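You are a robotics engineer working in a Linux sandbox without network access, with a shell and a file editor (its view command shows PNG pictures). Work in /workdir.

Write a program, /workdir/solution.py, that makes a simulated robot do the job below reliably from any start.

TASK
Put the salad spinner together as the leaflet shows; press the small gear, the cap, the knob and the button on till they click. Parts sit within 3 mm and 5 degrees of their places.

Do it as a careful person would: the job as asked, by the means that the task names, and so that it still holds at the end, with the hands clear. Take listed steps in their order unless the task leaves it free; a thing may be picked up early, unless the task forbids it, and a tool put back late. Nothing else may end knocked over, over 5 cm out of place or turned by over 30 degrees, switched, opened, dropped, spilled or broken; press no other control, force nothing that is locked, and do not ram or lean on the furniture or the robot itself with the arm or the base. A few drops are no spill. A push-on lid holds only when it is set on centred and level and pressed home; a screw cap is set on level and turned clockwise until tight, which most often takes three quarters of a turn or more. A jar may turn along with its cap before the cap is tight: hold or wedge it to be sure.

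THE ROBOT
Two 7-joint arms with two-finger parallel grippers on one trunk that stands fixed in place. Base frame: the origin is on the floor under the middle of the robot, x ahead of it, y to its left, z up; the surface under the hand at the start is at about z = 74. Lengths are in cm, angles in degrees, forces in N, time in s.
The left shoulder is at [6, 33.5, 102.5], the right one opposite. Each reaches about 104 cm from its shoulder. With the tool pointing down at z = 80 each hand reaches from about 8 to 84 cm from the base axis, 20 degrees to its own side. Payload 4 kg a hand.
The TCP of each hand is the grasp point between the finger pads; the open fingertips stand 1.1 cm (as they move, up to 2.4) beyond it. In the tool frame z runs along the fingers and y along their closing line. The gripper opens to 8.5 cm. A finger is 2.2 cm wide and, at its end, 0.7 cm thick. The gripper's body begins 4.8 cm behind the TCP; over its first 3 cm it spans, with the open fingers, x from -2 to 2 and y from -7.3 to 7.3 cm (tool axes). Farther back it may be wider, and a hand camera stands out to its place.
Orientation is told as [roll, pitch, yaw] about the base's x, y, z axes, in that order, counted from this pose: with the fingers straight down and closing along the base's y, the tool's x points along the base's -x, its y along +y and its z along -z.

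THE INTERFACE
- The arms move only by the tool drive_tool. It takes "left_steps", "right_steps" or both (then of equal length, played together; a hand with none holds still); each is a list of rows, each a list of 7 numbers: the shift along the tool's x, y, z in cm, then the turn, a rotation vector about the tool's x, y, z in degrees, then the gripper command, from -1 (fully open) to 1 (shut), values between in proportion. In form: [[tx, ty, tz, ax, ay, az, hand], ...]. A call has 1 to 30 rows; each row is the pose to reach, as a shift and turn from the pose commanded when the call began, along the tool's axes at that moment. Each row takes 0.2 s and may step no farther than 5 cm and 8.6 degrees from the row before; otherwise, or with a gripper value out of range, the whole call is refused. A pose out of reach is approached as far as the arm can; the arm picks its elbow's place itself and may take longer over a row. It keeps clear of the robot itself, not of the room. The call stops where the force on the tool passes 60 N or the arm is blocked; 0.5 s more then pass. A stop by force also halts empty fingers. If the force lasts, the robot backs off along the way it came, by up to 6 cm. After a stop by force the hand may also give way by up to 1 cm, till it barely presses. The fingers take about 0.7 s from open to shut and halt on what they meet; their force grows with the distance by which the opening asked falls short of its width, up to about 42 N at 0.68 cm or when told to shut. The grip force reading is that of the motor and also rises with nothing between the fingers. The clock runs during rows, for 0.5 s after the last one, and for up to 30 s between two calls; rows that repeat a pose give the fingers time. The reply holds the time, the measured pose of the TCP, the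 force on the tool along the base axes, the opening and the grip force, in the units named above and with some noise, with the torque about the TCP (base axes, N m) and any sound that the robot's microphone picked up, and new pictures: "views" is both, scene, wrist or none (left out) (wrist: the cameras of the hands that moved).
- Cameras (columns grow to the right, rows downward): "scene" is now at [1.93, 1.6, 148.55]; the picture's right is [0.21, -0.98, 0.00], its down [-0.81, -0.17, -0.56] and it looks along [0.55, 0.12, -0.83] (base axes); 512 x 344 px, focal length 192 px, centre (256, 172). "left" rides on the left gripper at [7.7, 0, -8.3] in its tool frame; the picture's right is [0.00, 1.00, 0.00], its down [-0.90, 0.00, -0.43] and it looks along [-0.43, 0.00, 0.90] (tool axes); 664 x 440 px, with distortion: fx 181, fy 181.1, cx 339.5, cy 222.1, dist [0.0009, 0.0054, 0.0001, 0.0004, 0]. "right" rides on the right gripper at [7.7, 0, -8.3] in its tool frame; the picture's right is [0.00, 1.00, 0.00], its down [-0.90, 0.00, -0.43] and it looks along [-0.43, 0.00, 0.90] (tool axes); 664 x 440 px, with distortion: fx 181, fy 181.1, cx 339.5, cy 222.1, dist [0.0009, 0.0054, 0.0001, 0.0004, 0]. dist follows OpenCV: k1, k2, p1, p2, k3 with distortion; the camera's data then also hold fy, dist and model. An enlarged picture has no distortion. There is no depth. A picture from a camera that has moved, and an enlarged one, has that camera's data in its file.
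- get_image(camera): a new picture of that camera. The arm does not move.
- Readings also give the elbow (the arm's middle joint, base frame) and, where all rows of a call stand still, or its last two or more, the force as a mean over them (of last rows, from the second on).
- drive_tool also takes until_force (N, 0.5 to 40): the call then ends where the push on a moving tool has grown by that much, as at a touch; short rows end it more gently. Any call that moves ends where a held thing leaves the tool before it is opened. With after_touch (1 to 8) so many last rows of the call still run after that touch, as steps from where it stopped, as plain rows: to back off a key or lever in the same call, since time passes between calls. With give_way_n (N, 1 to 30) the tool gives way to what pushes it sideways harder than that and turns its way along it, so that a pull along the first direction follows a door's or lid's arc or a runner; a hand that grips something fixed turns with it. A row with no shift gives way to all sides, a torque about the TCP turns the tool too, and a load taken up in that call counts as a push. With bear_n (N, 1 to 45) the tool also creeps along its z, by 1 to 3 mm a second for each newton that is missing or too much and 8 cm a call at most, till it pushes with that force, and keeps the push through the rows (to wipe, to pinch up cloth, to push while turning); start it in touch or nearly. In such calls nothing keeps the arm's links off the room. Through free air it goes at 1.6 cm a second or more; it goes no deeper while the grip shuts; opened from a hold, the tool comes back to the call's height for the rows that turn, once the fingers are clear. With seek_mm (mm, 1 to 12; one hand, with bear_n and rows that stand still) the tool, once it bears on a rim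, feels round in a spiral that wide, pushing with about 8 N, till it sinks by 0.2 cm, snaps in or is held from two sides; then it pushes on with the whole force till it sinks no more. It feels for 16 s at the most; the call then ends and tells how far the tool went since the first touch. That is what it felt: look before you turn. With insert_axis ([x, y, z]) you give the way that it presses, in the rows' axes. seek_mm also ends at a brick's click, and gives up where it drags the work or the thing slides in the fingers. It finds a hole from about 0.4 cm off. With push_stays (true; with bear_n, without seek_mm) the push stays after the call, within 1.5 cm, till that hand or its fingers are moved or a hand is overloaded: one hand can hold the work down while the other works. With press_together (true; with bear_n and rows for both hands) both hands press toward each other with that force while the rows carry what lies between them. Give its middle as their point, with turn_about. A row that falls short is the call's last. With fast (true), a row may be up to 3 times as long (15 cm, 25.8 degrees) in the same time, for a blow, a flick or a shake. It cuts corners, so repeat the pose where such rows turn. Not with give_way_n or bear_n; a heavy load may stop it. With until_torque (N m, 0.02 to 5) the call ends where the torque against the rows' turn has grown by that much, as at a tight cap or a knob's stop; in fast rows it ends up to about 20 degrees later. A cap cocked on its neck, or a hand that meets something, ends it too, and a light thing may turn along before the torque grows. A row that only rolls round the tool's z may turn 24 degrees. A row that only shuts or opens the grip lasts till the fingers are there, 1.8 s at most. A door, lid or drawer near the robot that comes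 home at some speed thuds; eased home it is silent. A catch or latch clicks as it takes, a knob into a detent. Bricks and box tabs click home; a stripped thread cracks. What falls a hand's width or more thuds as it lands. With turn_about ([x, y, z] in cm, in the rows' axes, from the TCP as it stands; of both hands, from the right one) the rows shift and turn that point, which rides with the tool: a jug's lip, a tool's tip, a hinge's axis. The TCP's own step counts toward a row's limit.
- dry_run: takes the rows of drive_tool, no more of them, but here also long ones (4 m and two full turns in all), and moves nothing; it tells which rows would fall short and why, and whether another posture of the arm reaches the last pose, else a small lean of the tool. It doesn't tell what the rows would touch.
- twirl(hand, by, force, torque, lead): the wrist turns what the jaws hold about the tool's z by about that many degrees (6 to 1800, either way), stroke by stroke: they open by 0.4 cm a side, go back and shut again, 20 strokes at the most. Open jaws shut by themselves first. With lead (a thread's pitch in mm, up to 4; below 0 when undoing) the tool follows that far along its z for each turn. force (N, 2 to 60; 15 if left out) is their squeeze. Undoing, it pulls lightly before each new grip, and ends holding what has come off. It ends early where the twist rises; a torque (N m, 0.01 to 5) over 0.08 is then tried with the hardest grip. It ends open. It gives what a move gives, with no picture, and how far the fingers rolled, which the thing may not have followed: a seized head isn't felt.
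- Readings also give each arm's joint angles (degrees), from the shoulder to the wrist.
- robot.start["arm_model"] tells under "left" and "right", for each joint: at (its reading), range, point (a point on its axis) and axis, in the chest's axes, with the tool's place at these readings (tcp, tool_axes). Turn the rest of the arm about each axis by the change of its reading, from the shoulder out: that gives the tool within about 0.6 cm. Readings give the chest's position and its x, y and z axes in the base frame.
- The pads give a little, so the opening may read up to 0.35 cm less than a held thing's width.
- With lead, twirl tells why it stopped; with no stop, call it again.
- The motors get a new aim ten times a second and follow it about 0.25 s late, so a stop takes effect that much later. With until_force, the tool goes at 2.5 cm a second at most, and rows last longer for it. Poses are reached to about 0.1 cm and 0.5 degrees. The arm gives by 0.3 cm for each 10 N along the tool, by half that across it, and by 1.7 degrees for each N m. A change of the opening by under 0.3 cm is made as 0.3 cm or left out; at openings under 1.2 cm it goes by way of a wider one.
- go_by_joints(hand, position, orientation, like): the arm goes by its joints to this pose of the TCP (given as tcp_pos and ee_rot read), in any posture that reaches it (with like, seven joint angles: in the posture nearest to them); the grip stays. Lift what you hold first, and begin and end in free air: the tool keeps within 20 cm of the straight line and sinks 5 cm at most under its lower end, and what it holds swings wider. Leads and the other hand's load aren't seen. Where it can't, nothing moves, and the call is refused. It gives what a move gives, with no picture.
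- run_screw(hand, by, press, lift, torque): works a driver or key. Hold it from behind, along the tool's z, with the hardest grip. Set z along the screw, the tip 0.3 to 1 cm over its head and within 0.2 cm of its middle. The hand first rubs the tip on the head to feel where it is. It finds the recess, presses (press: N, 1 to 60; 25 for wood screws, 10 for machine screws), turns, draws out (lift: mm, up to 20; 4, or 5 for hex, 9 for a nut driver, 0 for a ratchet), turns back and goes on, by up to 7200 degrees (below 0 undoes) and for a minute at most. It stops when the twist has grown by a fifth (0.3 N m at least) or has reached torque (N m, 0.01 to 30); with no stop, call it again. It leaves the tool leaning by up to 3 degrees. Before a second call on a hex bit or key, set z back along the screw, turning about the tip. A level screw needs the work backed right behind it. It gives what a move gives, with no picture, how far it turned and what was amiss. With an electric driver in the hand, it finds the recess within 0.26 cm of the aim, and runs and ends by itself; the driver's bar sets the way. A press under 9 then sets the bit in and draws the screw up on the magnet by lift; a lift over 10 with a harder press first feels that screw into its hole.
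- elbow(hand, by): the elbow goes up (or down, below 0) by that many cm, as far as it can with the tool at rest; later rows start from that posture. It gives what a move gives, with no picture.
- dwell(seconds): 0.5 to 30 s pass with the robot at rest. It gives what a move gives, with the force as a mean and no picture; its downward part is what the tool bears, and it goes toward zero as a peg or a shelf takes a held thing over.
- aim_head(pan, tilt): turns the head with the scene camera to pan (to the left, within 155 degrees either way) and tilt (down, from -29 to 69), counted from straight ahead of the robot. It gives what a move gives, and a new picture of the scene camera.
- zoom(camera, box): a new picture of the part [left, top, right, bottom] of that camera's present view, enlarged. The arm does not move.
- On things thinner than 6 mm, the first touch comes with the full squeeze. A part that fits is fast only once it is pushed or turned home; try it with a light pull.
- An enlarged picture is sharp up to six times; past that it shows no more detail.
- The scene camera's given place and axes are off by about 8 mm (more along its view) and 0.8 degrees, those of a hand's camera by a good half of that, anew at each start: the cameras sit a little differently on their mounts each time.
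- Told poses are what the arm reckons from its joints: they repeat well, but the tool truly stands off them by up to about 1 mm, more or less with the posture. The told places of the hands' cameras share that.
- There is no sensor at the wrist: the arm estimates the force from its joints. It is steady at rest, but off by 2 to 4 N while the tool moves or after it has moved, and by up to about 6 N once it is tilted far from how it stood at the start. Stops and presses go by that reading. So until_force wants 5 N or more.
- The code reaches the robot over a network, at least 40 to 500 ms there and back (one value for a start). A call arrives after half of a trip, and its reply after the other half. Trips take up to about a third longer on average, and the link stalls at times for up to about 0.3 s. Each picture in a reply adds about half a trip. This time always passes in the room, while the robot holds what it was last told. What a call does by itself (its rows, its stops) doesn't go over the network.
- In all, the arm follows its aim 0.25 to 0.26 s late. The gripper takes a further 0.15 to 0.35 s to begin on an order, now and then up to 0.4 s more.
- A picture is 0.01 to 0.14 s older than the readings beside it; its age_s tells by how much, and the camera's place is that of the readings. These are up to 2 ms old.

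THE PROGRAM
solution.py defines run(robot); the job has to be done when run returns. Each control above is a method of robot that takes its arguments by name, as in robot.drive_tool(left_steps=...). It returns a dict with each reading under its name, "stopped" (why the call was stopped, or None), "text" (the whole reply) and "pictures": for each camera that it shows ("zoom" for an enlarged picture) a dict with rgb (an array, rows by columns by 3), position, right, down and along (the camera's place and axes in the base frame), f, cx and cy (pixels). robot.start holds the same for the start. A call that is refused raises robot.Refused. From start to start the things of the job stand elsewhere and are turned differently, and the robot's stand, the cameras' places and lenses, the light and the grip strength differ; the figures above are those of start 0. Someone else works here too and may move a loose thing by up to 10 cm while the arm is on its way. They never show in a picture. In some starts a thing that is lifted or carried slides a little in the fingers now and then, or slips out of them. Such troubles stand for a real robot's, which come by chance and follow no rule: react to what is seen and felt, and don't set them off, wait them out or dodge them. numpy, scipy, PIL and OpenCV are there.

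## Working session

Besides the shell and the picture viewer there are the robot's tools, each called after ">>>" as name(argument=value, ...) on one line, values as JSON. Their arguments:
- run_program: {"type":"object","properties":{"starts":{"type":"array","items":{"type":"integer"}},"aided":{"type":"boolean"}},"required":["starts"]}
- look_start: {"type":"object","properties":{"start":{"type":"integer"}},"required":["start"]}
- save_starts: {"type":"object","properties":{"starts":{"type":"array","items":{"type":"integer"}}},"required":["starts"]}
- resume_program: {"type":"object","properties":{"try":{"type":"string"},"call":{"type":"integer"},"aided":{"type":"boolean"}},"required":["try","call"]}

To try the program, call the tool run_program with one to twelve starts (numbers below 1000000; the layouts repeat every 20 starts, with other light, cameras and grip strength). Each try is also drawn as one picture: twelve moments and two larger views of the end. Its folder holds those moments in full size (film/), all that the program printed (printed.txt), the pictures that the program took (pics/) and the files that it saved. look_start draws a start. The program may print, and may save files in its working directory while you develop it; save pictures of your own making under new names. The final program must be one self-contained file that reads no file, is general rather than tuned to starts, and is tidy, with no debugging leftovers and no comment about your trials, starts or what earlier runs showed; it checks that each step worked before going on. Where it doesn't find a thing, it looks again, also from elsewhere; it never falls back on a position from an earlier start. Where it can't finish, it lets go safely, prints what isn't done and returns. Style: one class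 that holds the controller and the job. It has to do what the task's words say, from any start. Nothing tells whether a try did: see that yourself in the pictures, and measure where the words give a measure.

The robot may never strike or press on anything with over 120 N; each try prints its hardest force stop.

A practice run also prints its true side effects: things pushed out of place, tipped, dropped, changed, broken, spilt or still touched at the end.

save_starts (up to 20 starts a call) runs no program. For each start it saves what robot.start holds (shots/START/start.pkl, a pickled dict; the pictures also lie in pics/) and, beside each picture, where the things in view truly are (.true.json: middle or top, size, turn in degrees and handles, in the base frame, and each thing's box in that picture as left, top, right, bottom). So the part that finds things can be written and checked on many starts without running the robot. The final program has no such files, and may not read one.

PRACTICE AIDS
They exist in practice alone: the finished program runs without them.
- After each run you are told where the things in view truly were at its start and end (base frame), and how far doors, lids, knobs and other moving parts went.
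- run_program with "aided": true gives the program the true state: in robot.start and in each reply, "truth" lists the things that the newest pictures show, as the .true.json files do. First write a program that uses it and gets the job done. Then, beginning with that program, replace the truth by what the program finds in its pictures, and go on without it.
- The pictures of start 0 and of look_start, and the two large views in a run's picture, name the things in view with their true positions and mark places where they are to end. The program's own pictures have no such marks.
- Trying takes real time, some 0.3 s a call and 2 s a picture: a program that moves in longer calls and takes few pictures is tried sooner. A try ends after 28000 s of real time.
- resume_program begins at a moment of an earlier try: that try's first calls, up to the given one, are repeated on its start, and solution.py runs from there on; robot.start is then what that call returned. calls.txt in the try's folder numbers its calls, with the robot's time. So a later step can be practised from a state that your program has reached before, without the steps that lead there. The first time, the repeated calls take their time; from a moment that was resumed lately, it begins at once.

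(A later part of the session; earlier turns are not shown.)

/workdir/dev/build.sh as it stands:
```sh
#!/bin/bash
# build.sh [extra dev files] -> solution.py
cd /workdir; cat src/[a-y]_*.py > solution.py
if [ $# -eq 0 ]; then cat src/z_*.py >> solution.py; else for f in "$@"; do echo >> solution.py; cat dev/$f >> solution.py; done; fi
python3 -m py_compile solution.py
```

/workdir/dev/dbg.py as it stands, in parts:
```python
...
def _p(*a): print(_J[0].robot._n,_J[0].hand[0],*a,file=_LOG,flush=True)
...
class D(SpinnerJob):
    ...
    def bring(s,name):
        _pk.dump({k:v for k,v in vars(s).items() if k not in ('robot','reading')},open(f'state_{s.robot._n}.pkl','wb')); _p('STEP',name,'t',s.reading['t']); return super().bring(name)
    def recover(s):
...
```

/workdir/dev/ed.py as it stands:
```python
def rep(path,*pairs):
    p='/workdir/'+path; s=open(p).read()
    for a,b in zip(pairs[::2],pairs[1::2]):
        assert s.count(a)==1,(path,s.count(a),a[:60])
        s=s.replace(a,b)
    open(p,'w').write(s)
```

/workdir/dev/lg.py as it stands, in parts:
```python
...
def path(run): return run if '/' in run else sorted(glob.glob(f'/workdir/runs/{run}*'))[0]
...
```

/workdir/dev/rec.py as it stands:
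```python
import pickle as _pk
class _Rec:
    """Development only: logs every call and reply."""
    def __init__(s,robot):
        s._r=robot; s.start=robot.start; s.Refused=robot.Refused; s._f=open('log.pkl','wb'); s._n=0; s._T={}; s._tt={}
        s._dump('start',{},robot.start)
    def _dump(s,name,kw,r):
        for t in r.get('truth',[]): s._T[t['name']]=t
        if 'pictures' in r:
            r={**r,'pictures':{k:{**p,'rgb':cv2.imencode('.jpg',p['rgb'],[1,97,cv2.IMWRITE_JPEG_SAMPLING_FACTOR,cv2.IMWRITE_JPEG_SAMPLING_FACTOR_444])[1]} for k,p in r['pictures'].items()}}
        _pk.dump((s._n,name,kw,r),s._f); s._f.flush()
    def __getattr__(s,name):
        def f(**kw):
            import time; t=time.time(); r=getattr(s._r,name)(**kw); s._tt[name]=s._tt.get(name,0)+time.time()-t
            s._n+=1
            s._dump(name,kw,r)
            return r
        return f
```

```bash
cd /workdir; cat src/m_motion.py src/n_seeing.py
```

```text
class SpinnerJob:
    """The controller of both arms and the assembly job.

    One hand works at a time while the other rests.  A step that goes wrong raises RuntimeError;
    the job then frees the hand, looks again and repeats the step.
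    """

    def __init__(self, robot):
        self.robot = robot
        self.reading = robot.start
        self.hand = "left"
        self.yaw = {hand: robot.start[hand + "_ee_rot"][2] for hand in SIDE}
        self.grip = {hand: -1.0 for hand in SIDE}
        self.mount = {camera: np.zeros(6) for camera in (*SIDE, "scene")}
        self.lens = {hand: self.lens_of(robot.start["pictures"][hand], self.tool(hand)) for hand in SIDE}
        self.calibrated = set()
        self.wood = {}
        self.table = None
        self.work_area = None
        self.leaflet = np.zeros((0, 3))
        self.where = {}
        self.measured = set()
        self.built = []
        self.clicked = set()
        self.held = None
        self.floor = {}
        self.step = None
        self.attempt = 0
        self.mishaps = Counter()

    # ------------------------------------------------------------------------------- readings
    def pose(self, hand=None):
        hand = hand or self.hand
        return np.array([*self.reading[hand + "_tcp_pos"], *self.reading[hand + "_ee_rot"][:2],
                         self.yaw[hand]], float)

    def tool(self, hand=None):
        return tool_frame(self.pose(hand))

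    def opening(self):
        return float(self.reading[self.hand + "_gripper_width"])

    def upward_force(self):
        return float(self.reading[self.hand + "_force"][2])

    def note(self, reply):
        """Keep a reply's readings, with the yaws counted on through whole turns, and its click."""
        self.reading = reply
        for hand in SIDE:
            self.yaw[hand] += wrap(reply[hand + "_ee_rot"][2] - self.yaw[hand])
        if any(sound in str(reply.get("heard")) for sound in ("snap", "click")):
            self.clicked.add(self.step)
        return reply

    # --------------------------------------------------------------------------------- motion
    def rows(self, poses):
        here, rows, last = inverse(self.tool()), [], np.zeros(3)
        for pose in poses:
            there = compose(here, tool_frame(pose))
            rotvec = Rotation.from_matrix(there.R).as_rotvec(degrees=True)
            other_way = rotvec * (1 - 360 / max(np.linalg.norm(rotvec), 1e-9))
            last = min(rotvec, other_way, key=lambda v: np.linalg.norm(v - last) + 1e3 * (not v.any()))
            rows.append([*map(float, there.p), *map(float, last), self.grip[self.hand]])
        return rows

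    def drive(self, rows, **options):
        return self.note(self.robot.drive_tool(**{self.hand + "_steps": rows}, **options))

    def move(self, *poses, step=3.5, **options):
        """Go through the poses along straight lines; tell whether nothing stopped the tool."""
        path = between([self.pose(), *poses], step, 7.5)
        while path:
            turned = np.abs(np.array(path)[:, 3:] - self.pose()[3:]).sum(axis=1)
            count = min([30, *np.flatnonzero(turned > 160)[:1]])
            if self.drive(self.rows(path[:count]), **options)["stopped"]:
                return False
            path = path[count:]
            if path and np.linalg.norm((path[0] - self.pose())[:3]) > 4.8:
                path = between([self.pose(), path[0]], step, 7.5) + path[1:]
        return True

    def go(self, *poses, within=0.4, **options):
        """Go through the poses in free air and end within so many cm of the last."""
        for _ in range(4):
            if not self.move(*poses, **options):
                raise RuntimeError("a move was stopped: " + self.reading["stopped"])
            miss, poses = np.abs(self.pose() - poses[-1]), poses[-1:]
            if miss[:3].max() < within and miss[3:].max() < 0.2 + 4 * within:
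                return
        if miss[:3].max() > 0.4 or miss[3:].max() > 2:
            raise RuntimeError("a pose was out of reach")

    def feel(self, pose, force=7):
        """Creep to the pose until the tool meets something; give the distance that is left."""
        self.move(pose, step=0.25, until_force=force)
        return float(np.linalg.norm((self.pose() - pose)[:3]))

    def set_opening(self, width):
        self.grip[self.hand] = float(np.clip(1 - 2 * width / FULL_OPENING, -1, 1))
        self.drive([[0.0] * 6 + [self.grip[self.hand]]] * 3)

    def standing(self, *ignored):
        """The frames of the known parts, but for those named and the one in the hand."""
        ignored = (*ignored, self.held and self.held.name)
        return {name: frame for name, frame in self.where.items() if name not in ignored}

    def obstacles(self, *ignored):
        """Points on all that stands about."""
        parts = [place(frame, SURFACES[name]) for name, frame in self.standing(*ignored).items()]
        return np.vstack([self.leaflet, np.zeros((1, 3)), *parts])

    def is_free(self, tool, obstacles, margin):
        """Whether the hand and its load keep this far from the obstacles, and above loose parts."""
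        tallest = max([3.3, *(PARTS[name].height for name in self.standing(*self.built))])
        lowest = place(tool, hand_corners(self.opening()))[..., 2].min()
        gap = hand_gap(tool, self.opening(), obstacles)
        if self.held:
            load = compose(tool, self.held.frame)
            lowest = min(lowest, lowest_point(self.held.name, load))
            gap = min(gap, part_gap(self.held.name, load, obstacles))
        return gap > margin and lowest > TABLE + tallest + 1.2

    def route(self, start, goal):
        """The poses that lead up, across above all obstacles and down to the goal."""
        obstacles = self.obstacles()
        for height in np.arange(max(start[2], goal[2]), 116, 1.5):
            up, over = raised(self.hand, start, height), raised(self.hand, goal, height)
            if all(self.is_free(tool_frame(pose), obstacles, 2.0)
                   for pose in [up, *between([up, over], 2.5, 12)]):
                return [up, over, goal]
        raise RuntimeError("there is no free way")

    def travel(self, tool, within=0.4):
        """Go to the tool frame over everything in the way, and come down to it with care."""
        if self.reading[self.hand + "_elbow"][2] < SHOULDER_HEIGHT + 5:
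            self.note(self.robot.elbow(hand=self.hand, by=15))
        up, over, goal = self.route(self.pose(), pose_of(self.hand, tool))
        if over[2] > goal[2] + 0.5:
            self.go(up, up, over, within=1.0)
            self.go(goal, within=within, step=1.0, until_force=14)
        else:
            self.go(up, up, goal, within=within)

    def can_follow(self, tools):
        """Ask the arm whether it can go from here to each of the tool frames in turn."""
        poses = [self.pose()]
        for tool in tools:
            goal = pose_of(self.hand, tool)
            height = max(poses[-1][2], goal[2]) + 6
            poses += [raised(self.hand, poses[-1], height), raised(self.hand, goal, height), goal]
        reply = self.robot.dry_run(**{self.hand + "_steps": self.rows(between(poses, 100, 45)[:30])})
        return "every row is in reach" in reply["text"]

    def rest(self):
        """Draw the hand back to its side and bring the arm into its usual posture."""
        rest, here = REST_POSE[self.hand], self.pose()
        if np.abs(here - rest).max() < 2:
            return
        outward = unit(here[:2] - SHOULDER[self.hand])
        above = raised(self.hand, here, max(here[2], rest[2]))
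        self.move(above, above, np.array([*SHOULDER[self.hand] + 38 * outward, 108, *here[3:]]))
        self.note(self.robot.go_by_joints(hand=self.hand, position=rest[:3].tolist(),
                                          orientation=rest[3:].tolist(), like=REST_JOINTS))
        self.yaw[self.hand] = rest[5] + wrap(self.yaw[self.hand] - rest[5])

    def use(self, hand):
        """Work with this hand from now on; tell whether that is a change."""
        if hand == self.hand:
            return False
        self.rest()
        self.hand = hand
        return True

    def use_nearest(self, *points):
        """Change hands if the points are out of easy reach and the other hand is better placed."""
        def strain(hand):
            spans = [np.linalg.norm(point[:2] - SHOULDER[hand]) for point in points]
            return (max(66, *spans, *(90 - span for span in spans)) - (hand == self.hand)
                    + 4 * (self.mishaps[self.step, hand] // 2))
        return self.use(min(SIDE, key=strain))


    # -------------------------------------------------------------------------------- cameras
    @staticmethod
    def lens_of(picture, carrier):
        """A camera's data in the frame that carries it."""
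        axes = np.array([picture["right"], picture["down"], picture["along"]], float)
        return SimpleNamespace(eye=local(carrier, picture["position"]), axes=axes @ carrier.R,
                               f=picture["f"], centre=np.array([picture["cx"], picture["cy"]]),
                               size=np.array(picture["rgb"].shape[1::-1], float))

    def load_at(self, tool):
        """The shape and frame of what the hand holds, with the tool in this frame."""
        return [(SHAPES[self.held.name], compose(tool, self.held.frame))] if self.held else []

    def look(self, centre, radius, camera=None):
        """An enlarged picture of the ball about the centre, as far as the camera sees it."""
        camera = camera or self.hand
        lens, tool = self.lens[camera], self.tool() if camera in SIDE else None
        middle = (np.asarray(centre) if tool is None else local(tool, centre)) - lens.eye
        ball = middle @ lens.axes.T + radius * np.array([[1, 0, 0], [0, 1, 0], [-1, 0, 0], [0, -1, 0]])
        pixels = np.clip(ball[:, :2] / np.maximum(ball[:, 2:], 1.0) * lens.f + lens.centre, 0, lens.size)
        low, high = pixels.min(axis=0), pixels.max(axis=0)
        half = lens.size / 2 * min(max(*(1.15 * (high - low) / lens.size), 1 / MAX_ZOOM), 1)
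        mid = np.clip((low + high) / 2, half, lens.size - half)
        box = [int(round(v)) for v in (*(mid - half), *(mid + half))]
        picture = self.robot.zoom(camera=camera, box=box)["pictures"]["zoom"]
        return make_view(picture, self.mount[camera], tool, self.opening(), self.load_at(self.tool()))

    def others(self, name):
        """The shapes and frames of the measured parts that may hide some of this one."""
        return [(SHAPES[other], frame) for other, frame in self.standing(name).items()
                if other in self.measured and np.linalg.norm(frame.p - self.where[name].p) < 25]

    def viewpoints(self, name, distance, R=None, twist=None):
        """Two tool frames that show the part well and from far apart."""
        part, lens, middle = PARTS[name], self.lens[self.hand], middle_of(name, self.where[name])
        obstacles, others = self.obstacles(), self.others(name)
        if R is None:
            twist = twist or (90, 125, 55, 160)[self.attempt % 4]
            yaw = azimuth(middle[:2] - SHOULDER[self.hand]) + SIDE[self.hand] * twist
            R = tool_frame([0, 0, 0, 0, 0, yaw]).R
        probes = middle + (part.height / 2 + 0.1) * UP + np.array(
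            [share * part.radius * heading(angle) for share in (0.3, 1.05) for angle in range(0, 360, 30)])
        options = []
        for extra, slant, bearing in itertools.product((0, 4, 9, 15), (14, 27, 40), range(0, 360, 30)):
            way = turn_z(bearing) @ turn([0, np.radians(slant), 0]) @ UP
            eye = middle + (distance + extra) * way
            tool = Frame(R, eye - R @ lens.eye)
            if reaches(self.hand, tool) and self.is_free(tool, obstacles, 2.5):
                view = SimpleNamespace(**{**vars(lens), "eye": eye, "axes": lens.axes @ R.T}, tool=tool,
                                       opening=self.opening(), load=self.load_at(tool))
                margin = in_picture(view, project(view, probes), 40).mean()
                seen = in_sight(view, probes, others).mean()
                options.append((seen + 0.3 * margin - 0.012 * extra, way, tool))
        if len(options) < 2:
            return []
        pair = max(itertools.combinations(options, 2), key=lambda pair: pair[0][0] + pair[1][0]
                   - max(pair[0][1] @ pair[1][1], 0.55) * 1.5)
        return sorted((tool for _, _, tool in pair), key=lambda t: np.linalg.norm(t.p - self.tool().p))

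    def views_of(self, name, doubt, distance=None, **attitude):
        """Two pictures of the part, whose place is known within the doubt; none if it is too far."""
        part, views = PARTS[name], []
        radius = np.hypot(part.radius, part.height / 2)
        for tool in self.viewpoints(name, distance or 16 + 1.1 * radius, **attitude):
            self.travel(tool, within=1.0)
            views.append(self.look(middle_of(name, self.where[name]), radius + doubt))
        return views

    # ---------------------------------------------------------------------------------- finding
    def survey(self):
        """Look over the table with the head camera; give the possible places of every part."""
        self.rest()
        picture = self.robot.aim_head(pan=0, tilt=56)["pictures"]["scene"]
        self.lens["scene"] = self.lens_of(picture, upright(0, 0, 0))
        wide = make_view(picture, self.mount["scene"])
        views = [wide] + [self.look([48, y, TABLE], 25, "scene") for y in (-28, 30)]
        plan = plan_view(views, wood_colour(wide))
        leaflet = leaflet_area(plan)
        self.leaflet, self.table = leaflet_points(leaflet), table_area(plan) & ~leaflet
        found = {}
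        for name in SURVEY_ORDER:
            small = [frames[0].p for other, frames in found.items() if frames and is_small(other)]
            near = np.median(small, axis=0) if small else None
            found[name] = sightings(plan, name, self.table, self.where, near)
            if name == "bowl" and len(found[name]) > 1 and not self.built:
                view = self.look(np.mean([frame.p for frame in found[name]], axis=0), 25, "scene")
                found[name].sort(key=lambda frame: -merit(fit_large([view], "bowl", frame)))
            if found[name] and name not in self.measured and name not in self.built:
                self.where[name] = found[name][0]
        return found

    def scan(self, point):
        """Look down on the table about the point with the hand camera."""
        outward = point[:2] - SHOULDER[self.hand]
        span, yaw = np.linalg.norm(outward), azimuth(outward) + SIDE[self.hand] * 90
        R = tool_frame([0, 0, 0, 0, 0, yaw]).R
        eye = np.array([*SHOULDER[self.hand] + np.clip(span, 34, 60) * unit(outward), TABLE + 29])
        tool, obstacles = Frame(R, eye - R @ self.lens[self.hand].eye), self.obstacles()
        while not self.is_free(tool, obstacles, 3.0) and tool.p[2] < 112:
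            tool = moved(tool, UP)
        self.travel(tool, within=1.0)
        view = self.look([*point[:2], TABLE], 20)
        self.wood.setdefault(self.hand, wood_colour(view))
        return view

    def places_in(self, view, name, point):
        """Where the view suggests that the part is, on the table or on top of the spinner."""
        wood, known = self.wood[self.hand], self.standing(name)
        if name in self.built:
            return sightings(plan_view([view], wood, self.where[name].p[2]), name, self.table, {}, point)
        found = sightings(plan_view([view], wood), name, self.table, known, point)
        if self.built:
            top = self.where[self.top_part()]
            plan = plan_view([view], wood, top.p[2] + 1)
            spinner = np.linalg.norm(MAP_GRID - top.p[:2], axis=2) < PARTS["lid"].radius
            above = [frame for frame in sightings(plan, name, spinner, known)
                     if np.linalg.norm(frame.p - top.p) < PARTS["lid"].radius]
            found = above + found if np.linalg.norm((point - top.p)[:2]) < 10 else found + above
        return found

    def points_to_search(self, name):
        if name in self.where:
            yield self.where[name].p
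        for frame in self.survey()[name]:
            yield frame.p
        for y, x in itertools.product((-32, -6, 20, 44), (34, 60)):
            yield np.array([x, y, TABLE])

    def search(self, name, check, any_hand=True):
        """Look for the part, ever farther afield, until the check accepts a place."""
        tried = []
        for point in self.points_to_search(name):
            if any_hand:
                self.use_nearest(point)
            for frame in self.places_in(self.scan(point), name, point):
                if all(np.linalg.norm(frame.p - other.p) > 2 for other in tried):
                    tried.append(frame)
                    before = dict(self.where)
                    self.suppose(name, frame)
                    if check(name):
                        return
                    self.where = before
            if len(tried) > 7:
                break
        raise RuntimeError(f"the {name} was not found")

    def locate(self, name):
        """Measure the part with the working hand, wherever it is now."""
        if name not in self.where or not self.measure(name):
            self.measured.discard(name)
            self.search(name, self.measure)

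    def calibrate(self, name):
        """Find how the hand camera sits on its mount, from a flat part that lies on the table."""
        views = self.views_of(name, 2.5, twist=45)
        views += self.views_of(name, 2.5, distance=20, twist=135)
        views += self.views_of(name, 2.5, twist=225)
        if len(views) < 4:
            return False
        fit = fit_large(views, name, self.where[name], rise=1e-3, tilt=0.01, mount=np.zeros(6))
        if fit.support < 0.45:
            return False
        self.mount[self.hand] = fit.mount
        self.record(name, fit.frame)
        return True

    # -------------------------------------------------------------------------------- measuring
    def top_part(self):
        """The large part that is uppermost on the spinner."""
        return [name for name in self.built if PARTS[name].radius > 5][-1]

    def suppose(self, name, frame):
        """Take the part to be in this frame; the parts built together with it move along."""
        if name in self.built:
            shift = (frame.p - self.where[name].p) * [1, 1, 0]
            self.where.update({other: moved(self.where[other], shift) for other in self.built})
        self.where[name] = frame

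    def record(self, name, frame):
        self.suppose(name, frame)
        self.measured.add(name)

    def measure(self, name):
        """Fit the part near its recorded place; tell whether the pictures bear the fit out."""
        views, guess = self.views_of(name, 1.5 if name in self.measured else 3.0), self.where[name]
        if not views:
            return False
        others = self.others(name)
        if is_small(name):
            middle = middle_of(name, guess)
            fits = [either_end(views, name, guess, others, 0.08)] if name in self.measured else []
            for centre in colour_centre(views, self.wood[self.hand], name, middle), middle:
                if not any(is_sound(fit, 0.7) for fit in fits):
                    fits.append(search_pose(views, name, centre, others))
            fit = max(fits, key=merit)
        else:
            fit = fit_large(views, name, guess, others, rise=0.005 if name == "bowl" else 0.4)
        if is_sound(fit):
            self.record(name, fit.frame)
        return is_sound(fit)

    def measure_base(self, name, **attitude):
        """Measure the built part that this one goes on; tell whether the spinner was there."""
        base, top = STEPS[name].base, self.top_part()
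        views = self.views_of(top if base in self.built[:self.built.index(top)] else base, 1.5, **attitude)
        if not views:
            return False
        frame = self.where[top]
        spinner = [SimpleNamespace(**{**vars(solid), "at": local(frame, place(self.where[part], solid.at))})
                   for part in self.built[self.built.index(top):] for solid in SHAPES[part]]
        whole = fit_shape(views, spinner, frame, (1, 1, 0.2, 1, 3), 1.2)
        if not is_sound(whole):
            return False
        self.record(top, whole.frame)
        fit = fit_large(views, base, self.where[base], self.others(base), shift=0.15, rise=0.2, tilt=1)
        if is_sound(fit):
            self.where[base] = fit.frame
        return True

    def fit_here(self, name, guess, leeway=0.3):
        """Fit the part in one picture from where the hand is."""
        part = PARTS[name]
        view = self.look(middle_of(name, guess), np.hypot(part.radius, part.height / 2) + 0.8)
        view.load = []
        fits = [fit_shape([view], SHAPES[name], guess, (k * leeway,) * 3 + (12 * k * leeway,) * 2,
                          k * leeway, self.others(name), windows=(9, 7, 5, 4, 3, 2)) for k in (0.5, 3)]
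        return fits[merit(fits[1]) > merit(fits[0]) + 0.05 * fits[0].expected]
```

```bash
cd /workdir; cat src/p_job.py src/z_run.py; cat dev/tr.sh dev/ed.py
```

```text
    # --------------------------------------------------------------------------------- planning
    def seat(self, name):
        """The upright frame of the part once it is in its place."""
        step = STEPS[name]
        base = self.where[step.base]
        entry = place(base, np.add(step.seat, step.depth * UP))
        return upright(*entry - step.depth * UP, azimuth(base.R[:, 0]) + CRANK_ANGLE)

    def is_seated(self, name, gap=0.35):
        """Whether the part's recorded frame is that of its place, but for a gap under it."""
        offset = self.where[name].p - self.seat(name).p
        return np.hypot(*offset[:2]) < 0.4 and abs(offset[2]) < gap and tilt_of(self.where[name]) < 5

    def free_spots(self, name):
        """Points of the bare table, well apart, where the part can be set down."""
        part = self.where[name].p
        inward = unit(self.where["bowl"].p[:2] - part[:2])
        plan = plan_view([self.scan(part + [*8 * inward, 0])], self.wood[self.hand])
        bare = cv2.morphologyEx(np.uint8(plan.maps["wood"] > 0.5), cv2.MORPH_CLOSE, np.ones((3, 3)))
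        room = cv2.distanceTransform(bare * self.table, cv2.DIST_L2, 5) / MAP_SCALE - PARTS[name].radius
        room, points = (room * self.work_area)[::8, ::8], plan.points[::8, ::8] - UP
        span, way, spinner = (np.linalg.norm(points[..., :2] - point[:2], axis=2)
                              for point in (SHOULDER[self.hand], part, self.where["bowl"].p))
        cost = 0.1 * way + 0.3 * np.abs(span - 52) - np.minimum(room, 8) - np.minimum(spinner, 21)
        spots = []
        for point in points[room > 3][np.argsort(cost[room > 3])]:
            if len(spots) < 8 and all(np.linalg.norm(point - spot) > 6 for spot in spots):
                spots.append(point)
        return spots

    def picks(self, name, pitches, gap):
        """Grasps of the part as it lies that keep this gap to other things, best first."""
        frame, band, obstacles = self.where[name], BANDS[name], self.obstacles(name)
        floor = max(lowest_point(name, frame) + 0.16, self.floor.get(name, 0))
        lean = azimuth(frame.R[2]) if tilt_of(frame) > 3 else 0
        chance, options = np.random.default_rng(self.attempt), []
        for pitch, spin in itertools.product(pitches, lean + np.arange(0, 360, 15)):
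            R = frame.R @ tool_frame([0, 0, 0, 0, pitch, spin]).R
            slant, roll = angle_between(R[:, 2], -UP), abs(angle_between(R[:, 1], UP) - 90)
            if slant > 50 or roll > (32 if abs(pitch) < 40 else 6):
                continue
            best = None
            for grasp in grasps(name, pitch, spin):
                if best is None or grasp.hold > best.hold + 0.04:
                    heights = place(compose(frame, grasp.tool), hand_corners(grasp.width + 1.2))[..., 2]
                    if heights[:2].min() > floor and heights[4:].min() > floor + 1:
                        best = grasp
            if best:
                twist = twist_of(self.hand, compose(frame, best.tool))
                before_camera = inverse(best.tool).p[0] * bool(band.x)
                cost = (pitches[pitch] + (slant + roll) / 30 - 2 * min(best.hold, 1.1)
                        + abs(twist - 130) / 250 + 0.2 * max(before_camera, -2)
                        + 0.2 * self.mishaps[name, self.hand] * chance.random())
                options.append((cost, best))
        own = SURFACES[name][SURFACES[name][:, 2] > band.low]
        for _, grasp in sorted(options, key=lambda option: option[0]):
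            tool, opening = compose(frame, grasp.tool), grasp.width + 1.2
            path = [moved(tool, -back * tool.R[:, 2]) for back in (0, 1.5, 3)] + [moved(tool, 3 * UP)]
            if hand_gap(grasp.tool, opening, own) > 0.25 and all(
                    reaches(self.hand, t) and hand_gap(t, opening, obstacles) > gap for t in path):
                yield grasp

    def puts(self, name, grasp, spots):
        """Frames in which the part so grasped can be let go: on its seat, or else at the spots.

        At a spot it is stood on its base if the grasp allows, or else laid down so that the next
        grasp can do that.
        """
        obstacles, opening = self.obstacles(name), grasp.width + 1.2
        laid = abs(grasp.pitch) >= 90
        slant = grasp.pitch - np.copysign(90, grasp.pitch) if laid else np.clip(grasp.pitch, -65, 65)
        for spot in spots or [self.seat(name).p]:
            outward = azimuth(spot[:2] - SHOULDER[self.hand])
            yaws = outward + SIDE[self.hand] * np.array([90, 120, 60, 150, 180, 40, 210, 25, 235])
            if name == "large gear" and not spots:
                yaws = [azimuth((self.seat(name).R @ grasp.tool.R)[:, 1]) - 90]
            for yaw in yaws:
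                goal = Frame(tool_frame([0, 0, 0, 0, slant, yaw]).R @ grasp.tool.R.T, spot)
                if spots:
                    goal = moved(goal, (spot - middle_of(name, goal)) * [1, 1, 0]
                                 + (TABLE - lowest_point(name, goal)) * UP)
                    next_twist = SIDE[self.hand] * (azimuth(-goal.R[:, 2]) - outward) % 360
                    if part_gap(name, goal, obstacles) < 3 or laid and not 40 < next_twist < 240:
                        continue
                tool = compose(goal, grasp.tool)
                heights = place(tool, hand_corners(opening))[..., 2]
                if (reaches(self.hand, tool) and reaches(self.hand, moved(tool, 5 * UP))
                        and heights[:2].min() > TABLE + 0.1 and heights[6:].min() > TABLE + 1.5
                        and hand_gap(tool, opening, obstacles) > (1.5 if spots else 0.05)):
                    yield goal

    def choose(self, name):
        """A grasp of the part and the frame to bring it to, and whether that is its seat."""
        direct = {0: 0, 12: 0.8, 24: 1.6}
        standing = {0: 0, 25: 0.2, 45: 0.3, 55: 0.3, 65: 0.4, 75: 0.9, 85: 1.2}
        lying = {90: 0, 115: 0, 135: 0, 145: 0, 155: 0}
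        spots = []
        for pitches in (direct, standing, lying):
            if pitches is standing:
                spots = self.free_spots(name)
                if not spots:
                    break
            costs = {sign * pitch: cost for pitch, cost in pitches.items() for sign in (1, -1)}
            plans = ((grasp, goal) for gap in (0.8, 0.3) for grasp in self.picks(name, costs, gap)
                     for goal in itertools.islice(self.puts(name, grasp, spots), 2))
            for grasp, goal in itertools.islice(plans, 20):
                if self.can_follow([compose(frame, grasp.tool) for frame in (self.where[name], goal)]):
                    return grasp, goal, not spots
        raise RuntimeError(f"there is no way to take the {name}")

    # --------------------------------------------------------------------------------- handling
    def pick(self, name, grasp):
        """Take the part and lift it."""
        frame, width = self.where[name], grasp.width
        tool = compose(frame, grasp.tool)
        self.set_opening(width + 1.2)
        self.travel(moved(tool, -3 * tool.R[:, 2]), within=0.1)
        fit = self.fit_here(name, frame)
        if fit.support < 0.35 or np.linalg.norm(fit.frame.p - frame.p) > 0.6:
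            raise RuntimeError(f"the {name} is no longer where it was")
        self.go(pose_of(self.hand, moved(tool, -1.5 * tool.R[:, 2])), within=0.06, step=0.5, until_force=10)
        if self.feel(pose_of(self.hand, tool), 8) > 0.25:
            self.floor[name] = place(self.tool(), hand_corners(self.opening()))[:2, :, 2].min() + 0.15
            self.move(pose_of(self.hand, moved(tool, -3 * tool.R[:, 2])), step=1.0)
            raise RuntimeError(f"the fingers met something beside the {name}")
        self.set_opening(0)
        if not -0.5 < self.opening() - width < 0.3:
            self.let_go()
            raise RuntimeError(f"the fingers did not close on the {name} as they should")
        self.held = SimpleNamespace(name=name, frame=compose(inverse(self.tool()), frame), taken=frame,
                                    width=width)
        self.floor.pop(name, None)
        self.go(self.pose() + [0, 0, 3, 0, 0, 0], step=0.75)

    def check_grip(self):
        """Measure how the part sits in the fingers now."""
        name = self.held.name
        if self.opening() < self.held.width - 0.6:
            raise RuntimeError(f"the {name} slipped out")
        self.where[name] = compose(self.tool(), self.held.frame)
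        fit = self.fit_here(name, self.where[name])
        if fit.support < 0.35:
            raise RuntimeError(f"the {name} does not sit well in the fingers")
        self.held.frame = compose(inverse(self.tool()), fit.frame)

    def tool_for(self, goal):
        """The tool frame that brings the held part's base and axis to those of the goal."""
        R = self.tool().R @ self.held.frame.R
        return compose(Frame(turn_onto(R[:, 2], goal.R[:, 2]) @ R, goal.p), inverse(self.held.frame))

    def let_go(self):
        """Open the fingers a little and draw them back."""
        self.set_opening(self.opening() + 1.4)
        if self.held:
            self.where[self.held.name], self.held = compose(self.tool(), self.held.frame), None
        tool = self.tool()
        self.move(pose_of(self.hand, moved(tool, -3 * tool.R[:, 2])), step=0.75)

    def put_down(self, goal):
        """Set the held part on the table."""
        name = self.held.name
        self.travel(compose(moved(goal, 3 * UP), inverse(self.held.frame)))
        self.check_grip()
        self.go(pose_of(self.hand, self.tool_for(moved(goal, 1.2 * UP))), step=0.5, until_force=10)
        if self.feel(pose_of(self.hand, self.tool_for(moved(goal, -0.9 * UP))), 6) < 0.2:
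            raise RuntimeError(f"nothing bears the {name} there")
        self.move(self.pose() + [0, 0, 0.1, 0, 0, 0])
        self.let_go()
        self.measured.add(name)

    def set_on(self, goal):
        """Bring the held part to its seat, feel it down all the way and let it go."""
        name, attitude = self.held.name, compose(goal, inverse(self.held.frame)).R
        step = STEPS[name]
        if not self.measure_base(name, R=attitude):
            self.measured.discard(self.top_part())
            raise RuntimeError("the spinner is no longer where it was")
        seat = self.seat(name)
        self.travel(compose(Frame(goal.R, seat.p + (step.depth + 2) * UP), inverse(self.held.frame)))
        across, along = attitude[:, 1], np.cross(attitude[:, 1], UP)
        for nudge in [0 * UP, 0 * UP, *(0.18 * k * way for k in (1, -1) for way in (along, across))]:
            self.check_grip()
            aim = moved(seat, nudge)
            self.go(pose_of(self.hand, self.tool_for(moved(aim, (step.depth + 0.6) * UP))),
                    within=0.05, step=0.5, until_force=10)
            down = pose_of(self.hand, self.tool_for(moved(aim, -0.5 * UP)))
            if self.feel(down, 7) < 0.9 or self.feel(down, 13) < 0.9:
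                self.let_go()
                return
            self.go(pose_of(self.hand, self.tool_for(moved(aim, (step.depth + 1.5) * UP))), step=0.5)
        raise RuntimeError(f"the {name} did not go down onto its seat")

    def press(self, name):
        """Press the seated part with the shut fingertips until it clicks."""
        top = place(self.where[name], [0, 0, PARTS[name].height])
        self.use_nearest(top)
        self.set_opening(0)
        outward = azimuth(top[:2] - SHOULDER[self.hand])
        for pitch, twist in ((0, 90), (12, 180), (24, 180), (-12, 180)):
            R = tool_frame([0, 0, 0, 0, pitch, outward + SIDE[self.hand] * twist]).R
            tool = Frame(R, top - R @ [-np.sign(pitch) * PAD_HALF_WIDTH, 0, tip_depth(0)])
            if reaches(self.hand, moved(tool, 3 * UP)):
                break
        self.travel(moved(tool, 2.5 * UP), within=0.1)
        if self.feel(pose_of(self.hand, moved(tool, -0.8 * UP)), 6) < 0.2:
            raise RuntimeError(f"the {name} was not under the fingers")
        way, travelled = unit(R[:, 2] - UP) @ R, 0.0
        while name not in self.clicked and self.upward_force() < PRESS_LIMIT - 2 and travelled < 3:
            length = min(0.3, 0.025 * (PRESS_LIMIT - self.upward_force()))
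            self.push(way * length)
            travelled += length
        self.push(way * 0.1)
        self.push(-way * (travelled + 0.5))
        self.go(pose_of(self.hand, moved(tool, 2.5 * UP)), step=1.0)
        if name not in self.clicked:
            raise RuntimeError(f"the {name} did not click")

    def push(self, shift):
        self.drive([[*map(float, share * shift), 0.0, 0.0, 0.0, self.grip[self.hand]]
                    for share in (0.33, 0.67, 1, 1)])

    def recover(self):
        """After a mishap, set down what the hand still holds and draw the hand back."""
        if self.held and self.opening() > 0.4:
            try:
                self.put_down(self.held.taken)
            except (RuntimeError, self.robot.Refused) as trouble:
                print("Could not put it back:", trouble)
        if self.held:
            name = self.held.name
            self.let_go()
            self.where[name] = upright(*self.where[name].p[:2], TABLE)
            self.measured.discard(name)
        self.rest()

    # -------------------------------------------------------------------------------------- job
    def prepare(self):
        """Find the parts, calibrate both hand cameras and measure the bowl."""
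        self.survey()
        for hand, name in (("right", "lid"), ("left", "cover")):
            if hand not in self.calibrated:
                self.use(hand)
                self.search(name, self.calibrate, any_hand=False)
                self.calibrated.add(hand)
        self.locate("bowl")
        places = np.array([frame.p[:2] for frame in self.where.values()])
        self.work_area = hull_area((places - MAP_GRID[0, 0]) * MAP_SCALE)
        self.built = ["bowl"]

    def bring(self, name):
        """Take the part to its seat, or at least into a lie from which that can be done."""
        if self.top_part() not in self.measured:
            self.locate(self.top_part())
        self.use_nearest(*(self.where[part].p for part in (name, "bowl") if part in self.where))
        self.locate(name)
        if self.use_nearest(self.where[name].p, self.where["bowl"].p):
            self.locate(name)
        if not self.is_seated(name):
            for other, frame in self.standing(name, *self.measured).items():
                if np.linalg.norm(frame.p - self.where[name].p) < PARTS[other].radius + 8:
                    self.measure(other)
            grasp, goal, to_seat = self.choose(name)
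            self.pick(name, grasp)
            if not to_seat:
                self.put_down(goal)
                self.rest()
                return
            self.set_on(goal)
            self.set_opening(FULL_OPENING)
            if not self.measure(name) or not self.is_seated(name):
                raise RuntimeError(f"the {name} is not on its seat")
        self.built.append(name)

    def missing(self):
        """The parts that are not yet on, or not yet pressed home, in the leaflet's order."""
        return [name for name, step in STEPS.items()
                if name not in self.built or step.clicks and name not in self.clicked]

    def run(self):
        for self.hand in SIDE:
            self.rest()
        tries = Counter()
        while self.missing():
            self.step = self.missing()[0] if self.built else None
            self.attempt = tries[self.step]
            tries[self.step] += 1
            if self.attempt == MOST_ATTEMPTS:
                break
            try:
                if not self.built:
                    self.prepare()
                elif self.step not in self.built:
                    self.bring(self.step)
                else:
                    self.press(self.step)
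            except (RuntimeError, self.robot.Refused) as trouble:
                print("Trying again:", trouble)
                self.mishaps[self.step, self.hand] += 1
                self.recover()
        self.rest()
        missing = ", ".join(self.missing())
        print("Not done: " + missing if missing else "The salad spinner is assembled.")


def run(robot):
    SpinnerJob(robot).run()
#!/bin/bash
# tr.sh run-prefix [grep pattern]
for d in /workdir/runs/$1*; do echo "== $(basename $d)"; grep -E "${2:-.}" $d/trace.txt | cut -c1-${W:-210}; done
def rep(path,*pairs):
    p='/workdir/'+path; s=open(p).read()
    for a,b in zip(pairs[::2],pairs[1::2]):
        assert s.count(a)==1,(path,s.count(a),a[:60])
        s=s.replace(a,b)
    open(p,'w').write(s)
```

```bash
cd /workdir; python3 - <<'E'
import sys; sys.path.insert(0,'dev')
from ed import rep
rep('dev/dbg.py',"_pk.dump({k:v for k,v in vars(s).items() if k not in ('robot','reading')},open(f'state_{s.robot._n}.pkl','wb')); _p('STEP'","_p('STEP'")
E
dev/build.sh rec.py dbg.py; ls runs; du -sh runs; df -h /workdir | tail -1
```

```text
002_start0
003_start0
004_start0
005_start0
006_start0
007_start0
008_start0
009_start24
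009_start27
009_start28
009_start30
009_start31
009_start33
009_start34
009_start36
010_start0
011_start104
011_start106
011_start107
011_start110
011_start111
011_start113
012_start201
012_start202
012_start203
012_start205
012_start208
012_start209
012_start210
012_start211
012_start212
012_start215
012_start217
012_start219
013_start104
013_start106
013_start110
013_start111
1.3G	runs
/dev/vda        252G  2.7G   79G   4% /
```

>>> run_program(starts=[104,106,110,111], aided=true)

```text
start 104: the program ran to its end; ended at 980 s after 462 calls; force stops 0; side effects: none; picture: runs/014_start104/film.png
truly, at the start (base frame, cm): spinner bowl middle [63.8, -0.5, 79.3], turned -78.0 degrees; spinner basket middle [46.1, 31.1, 79.7], turned 15.0 degrees; basket cover middle [66.6, 22.0, 74.7], turned -89.0 degrees; spinner lid middle [73.6, -34.2, 75.9], turned -85.0 degrees; large gear middle [47.0, -37.9, 75.8], turned 94.0 degrees; small gear middle [51.8, -20.4, 75.4], turned -112.0 degrees; gear cap middle [34.9, -39.1, 74.7], turned 73.0 degrees; crank knob middle [34.4, -24.6, 75.0], turned 146.0 degrees; brake button middle [39.0, -32.0, 75.8], turned 35.0 degrees; prep board middle [44.5, -26.5, 74.3], turned -90.0 degrees
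truly, at the end (base frame, cm): spinner bowl middle [63.9, -0.5, 79.3], turned -78.0 degrees; spinner basket middle [64.0, -0.5, 80.7], turned -61.0 degrees; basket cover middle [64.0, -0.5, 83.8], turned -150.0 degrees; spinner lid middle [64.0, -0.4, 85.8], turned 109.0 degrees; large gear middle [62.4, 4.3, 86.1], turned 48.0 degrees; small gear middle [64.0, -0.5, 86.0], turned 5.0 degrees; gear cap middle [62.3, 4.3, 87.6], turned 17.0 degrees; crank knob middle [64.1, 6.3, 87.5], turned 40.0 degrees; brake button middle [65.7, -5.6, 86.1], turned 87.0 degrees; checked tea towel middle [76.7, 53.5, 76.4], its own corners [[80.3, 48.5, 74.1], [64.6, 55.3, 74.1], [69.2, 46.8, 74.1], [95.3, 60.0, 74.1]], 17% lying open; prep board middle [44.5, -26.5, 74.3], turned -90.0 degrees
The salad spinner is assembled.

start 106: the program ran to its end; ended at 888 s after 429 calls; force stops 0; side effects: none; picture: runs/014_start106/film.png
truly, at the start (base frame, cm): spinner bowl middle [63.6, 15.7, 79.3], turned 176.0 degrees; spinner basket middle [45.3, 37.3, 79.7], turned 9.0 degrees; basket cover middle [69.9, 43.5, 74.7], turned -87.0 degrees; spinner lid middle [64.7, -6.6, 75.9], turned -90.0 degrees; large gear middle [46.9, -17.3, 75.8], turned 142.0 degrees; small gear middle [37.2, -9.1, 75.4], turned 15.0 degrees; gear cap middle [51.5, 0.3, 75.1], turned 61.0 degrees; crank knob middle [36.7, -15.2, 75.0], turned -7.0 degrees; brake button middle [40.7, -3.2, 75.8], turned -81.0 degrees; prep board middle [44.5, -11.5, 74.3], turned -90.0 degrees
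truly, at the end (base frame, cm): spinner bowl middle [63.8, 15.6, 79.3], turned 176.0 degrees; spinner basket middle [63.9, 15.6, 80.7], turned -53.0 degrees; basket cover middle [63.9, 15.5, 83.8], turned -148.0 degrees; spinner lid middle [63.8, 15.5, 85.8], turned -106.0 degrees; large gear middle [62.4, 10.7, 86.1], turned -166.0 degrees; small gear middle [63.9, 15.6, 86.0], turned 86.0 degrees; gear cap middle [62.4, 10.7, 87.6], turned 94.0 degrees; crank knob middle [59.8, 10.1, 87.5], turned 74.0 degrees; brake button middle [65.4, 20.8, 86.1], turned -93.0 degrees; checked tea towel middle [76.7, 68.5, 76.4], its own corners [[80.4, 63.4, 74.1], [64.6, 70.2, 74.1], [69.3, 61.8, 74.1], [95.3, 74.9, 74.1]], 17% lying open
Trying again: the fingers met something beside the knob
The salad spinner is assembled.

start 110: the program ran to its end; ended at 1301 s after 615 calls; force stops 0; side effects: none; picture: runs/014_start110/film.png
truly, at the start (base frame, cm): spinner bowl middle [58.7, 12.2, 79.3], turned -93.0 degrees; spinner basket middle [48.3, 34.7, 79.7], turned 84.0 degrees; basket cover middle [67.3, 36.6, 74.7], turned -84.0 degrees; spinner lid middle [64.5, -10.8, 75.9], turned -84.0 degrees; large gear middle [47.0, -27.4, 75.8], turned -64.0 degrees; small gear middle [36.0, -20.6, 75.1], turned 53.0 degrees; gear cap middle [40.8, -4.7, 75.4], turned 116.0 degrees; crank knob middle [38.0, -15.4, 75.5], turned 172.0 degrees; brake button middle [46.3, -2.4, 75.0], turned -8.0 degrees; prep board middle [44.9, -17.0, 74.3], turned -96.0 degrees
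truly, at the end (base frame, cm): spinner bowl middle [58.3, 11.3, 79.3], turned -96.0 degrees; spinner basket middle [58.4, 11.3, 80.7], turned 12.0 degrees; basket cover middle [58.3, 11.3, 83.8], turned 63.0 degrees; spinner lid middle [58.4, 11.3, 85.8], turned -71.0 degrees; large gear middle [60.0, 6.5, 86.1], turned -131.0 degrees; small gear middle [58.4, 11.3, 86.0], turned -17.0 degrees; gear cap middle [60.0, 6.5, 87.6], turned 103.0 degrees; crank knob middle [58.3, 4.5, 87.5], turned -144.0 degrees; brake button middle [56.6, 16.5, 86.1], turned 9.0 degrees; checked tea towel middle [76.7, 63.5, 76.4], its own corners [[80.3, 58.5, 74.1], [64.6, 65.3, 74.1], [69.2, 56.8, 74.1], [95.3, 70.0, 74.1]], 17% lying open
Trying again: a move was stopped: stopped in row 16 (left hand): the held thing left the tool; the commanded pose is now the measured one
Trying again: the knob does not sit well in the fingers
Could not put it back: the knob does not sit well in the fingers
The salad spinner is assembled.

start 111: the program ran to its end; ended at 1039 s after 485 calls; force stops 0; side effects: none; picture: runs/014_start111/film.png
truly, at the start (base frame, cm): spinner bowl middle [53.6, -1.5, 79.3], turned -175.0 degrees; spinner basket middle [33.2, 8.7, 79.7], turned -170.0 degrees; basket cover middle [55.1, 20.1, 74.7], turned -93.0 degrees; spinner lid middle [56.8, -37.8, 75.9], turned -179.0 degrees; large gear middle [40.1, -42.0, 75.8], turned 67.0 degrees; small gear middle [40.8, -20.3, 75.7], turned 36.0 degrees; gear cap middle [29.7, -25.1, 75.4], turned -120.0 degrees; crank knob middle [27.9, -34.2, 75.4], turned 133.0 degrees; brake button middle [26.8, -30.6, 75.0], turned -87.0 degrees; spinner leaflet middle [76.9, 2.6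, 87.3], turned -91.0 degrees; prep board middle [35.5, -31.2, 74.3], turned -88.0 degrees
truly, at the end (base frame, cm): spinner bowl middle [54.5, -2.9, 79.3], turned 150.0 degrees; spinner basket middle [54.5, -2.9, 80.7], turned 125.0 degrees; basket cover middle [54.4, -2.9, 83.8], turned 157.0 degrees; spinner lid middle [54.5, -2.9, 85.8], turned 144.0 degrees; large gear middle [50.6, 0.1, 86.1], turned 85.0 degrees; small gear middle [54.5, -2.9, 86.0], turned -28.0 degrees; gear cap middle [50.5, 0.1, 87.6], turned -123.0 degrees; crank knob middle [27.9, -34.3, 75.4], turned 145.0 degrees; brake button middle [26.8, -30.6, 75.0], turned -87.0 degrees; checked tea towel middle [66.7, 48.5, 76.4], its own corners [[70.4, 43.4, 74.1], [54.6, 50.2, 74.1], [59.3, 41.8, 74.1], [85.3, 54.9, 74.1]], 17% lying open; prep board middle [35.5, -31.2, 74.3], turned -88.0 degrees
Trying again: the spinner is no longer where it was
Trying again: the small gear is no longer where it was
Trying again: the small gear is no longer where it was
Trying again: there is no way to take the knob
Trying again: there is no way to take the knob
Trying again: there is no way to take the knob
Trying again: a pose was out of reach
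Trying again: there is no way to take the knob
Trying again: there is no way to take the knob
Trying again: there is no way to take the knob
Trying again: a pose was out of reach
Trying again: there is no way to take the knob
Trying again: there is no way to take the knob
Trying again: there is no way to take the knob
Trying again: a pose was out of reach
Trying again: there is no way to take the knob
Trying again: there is no way to take the knob
Not done: knob, button
```

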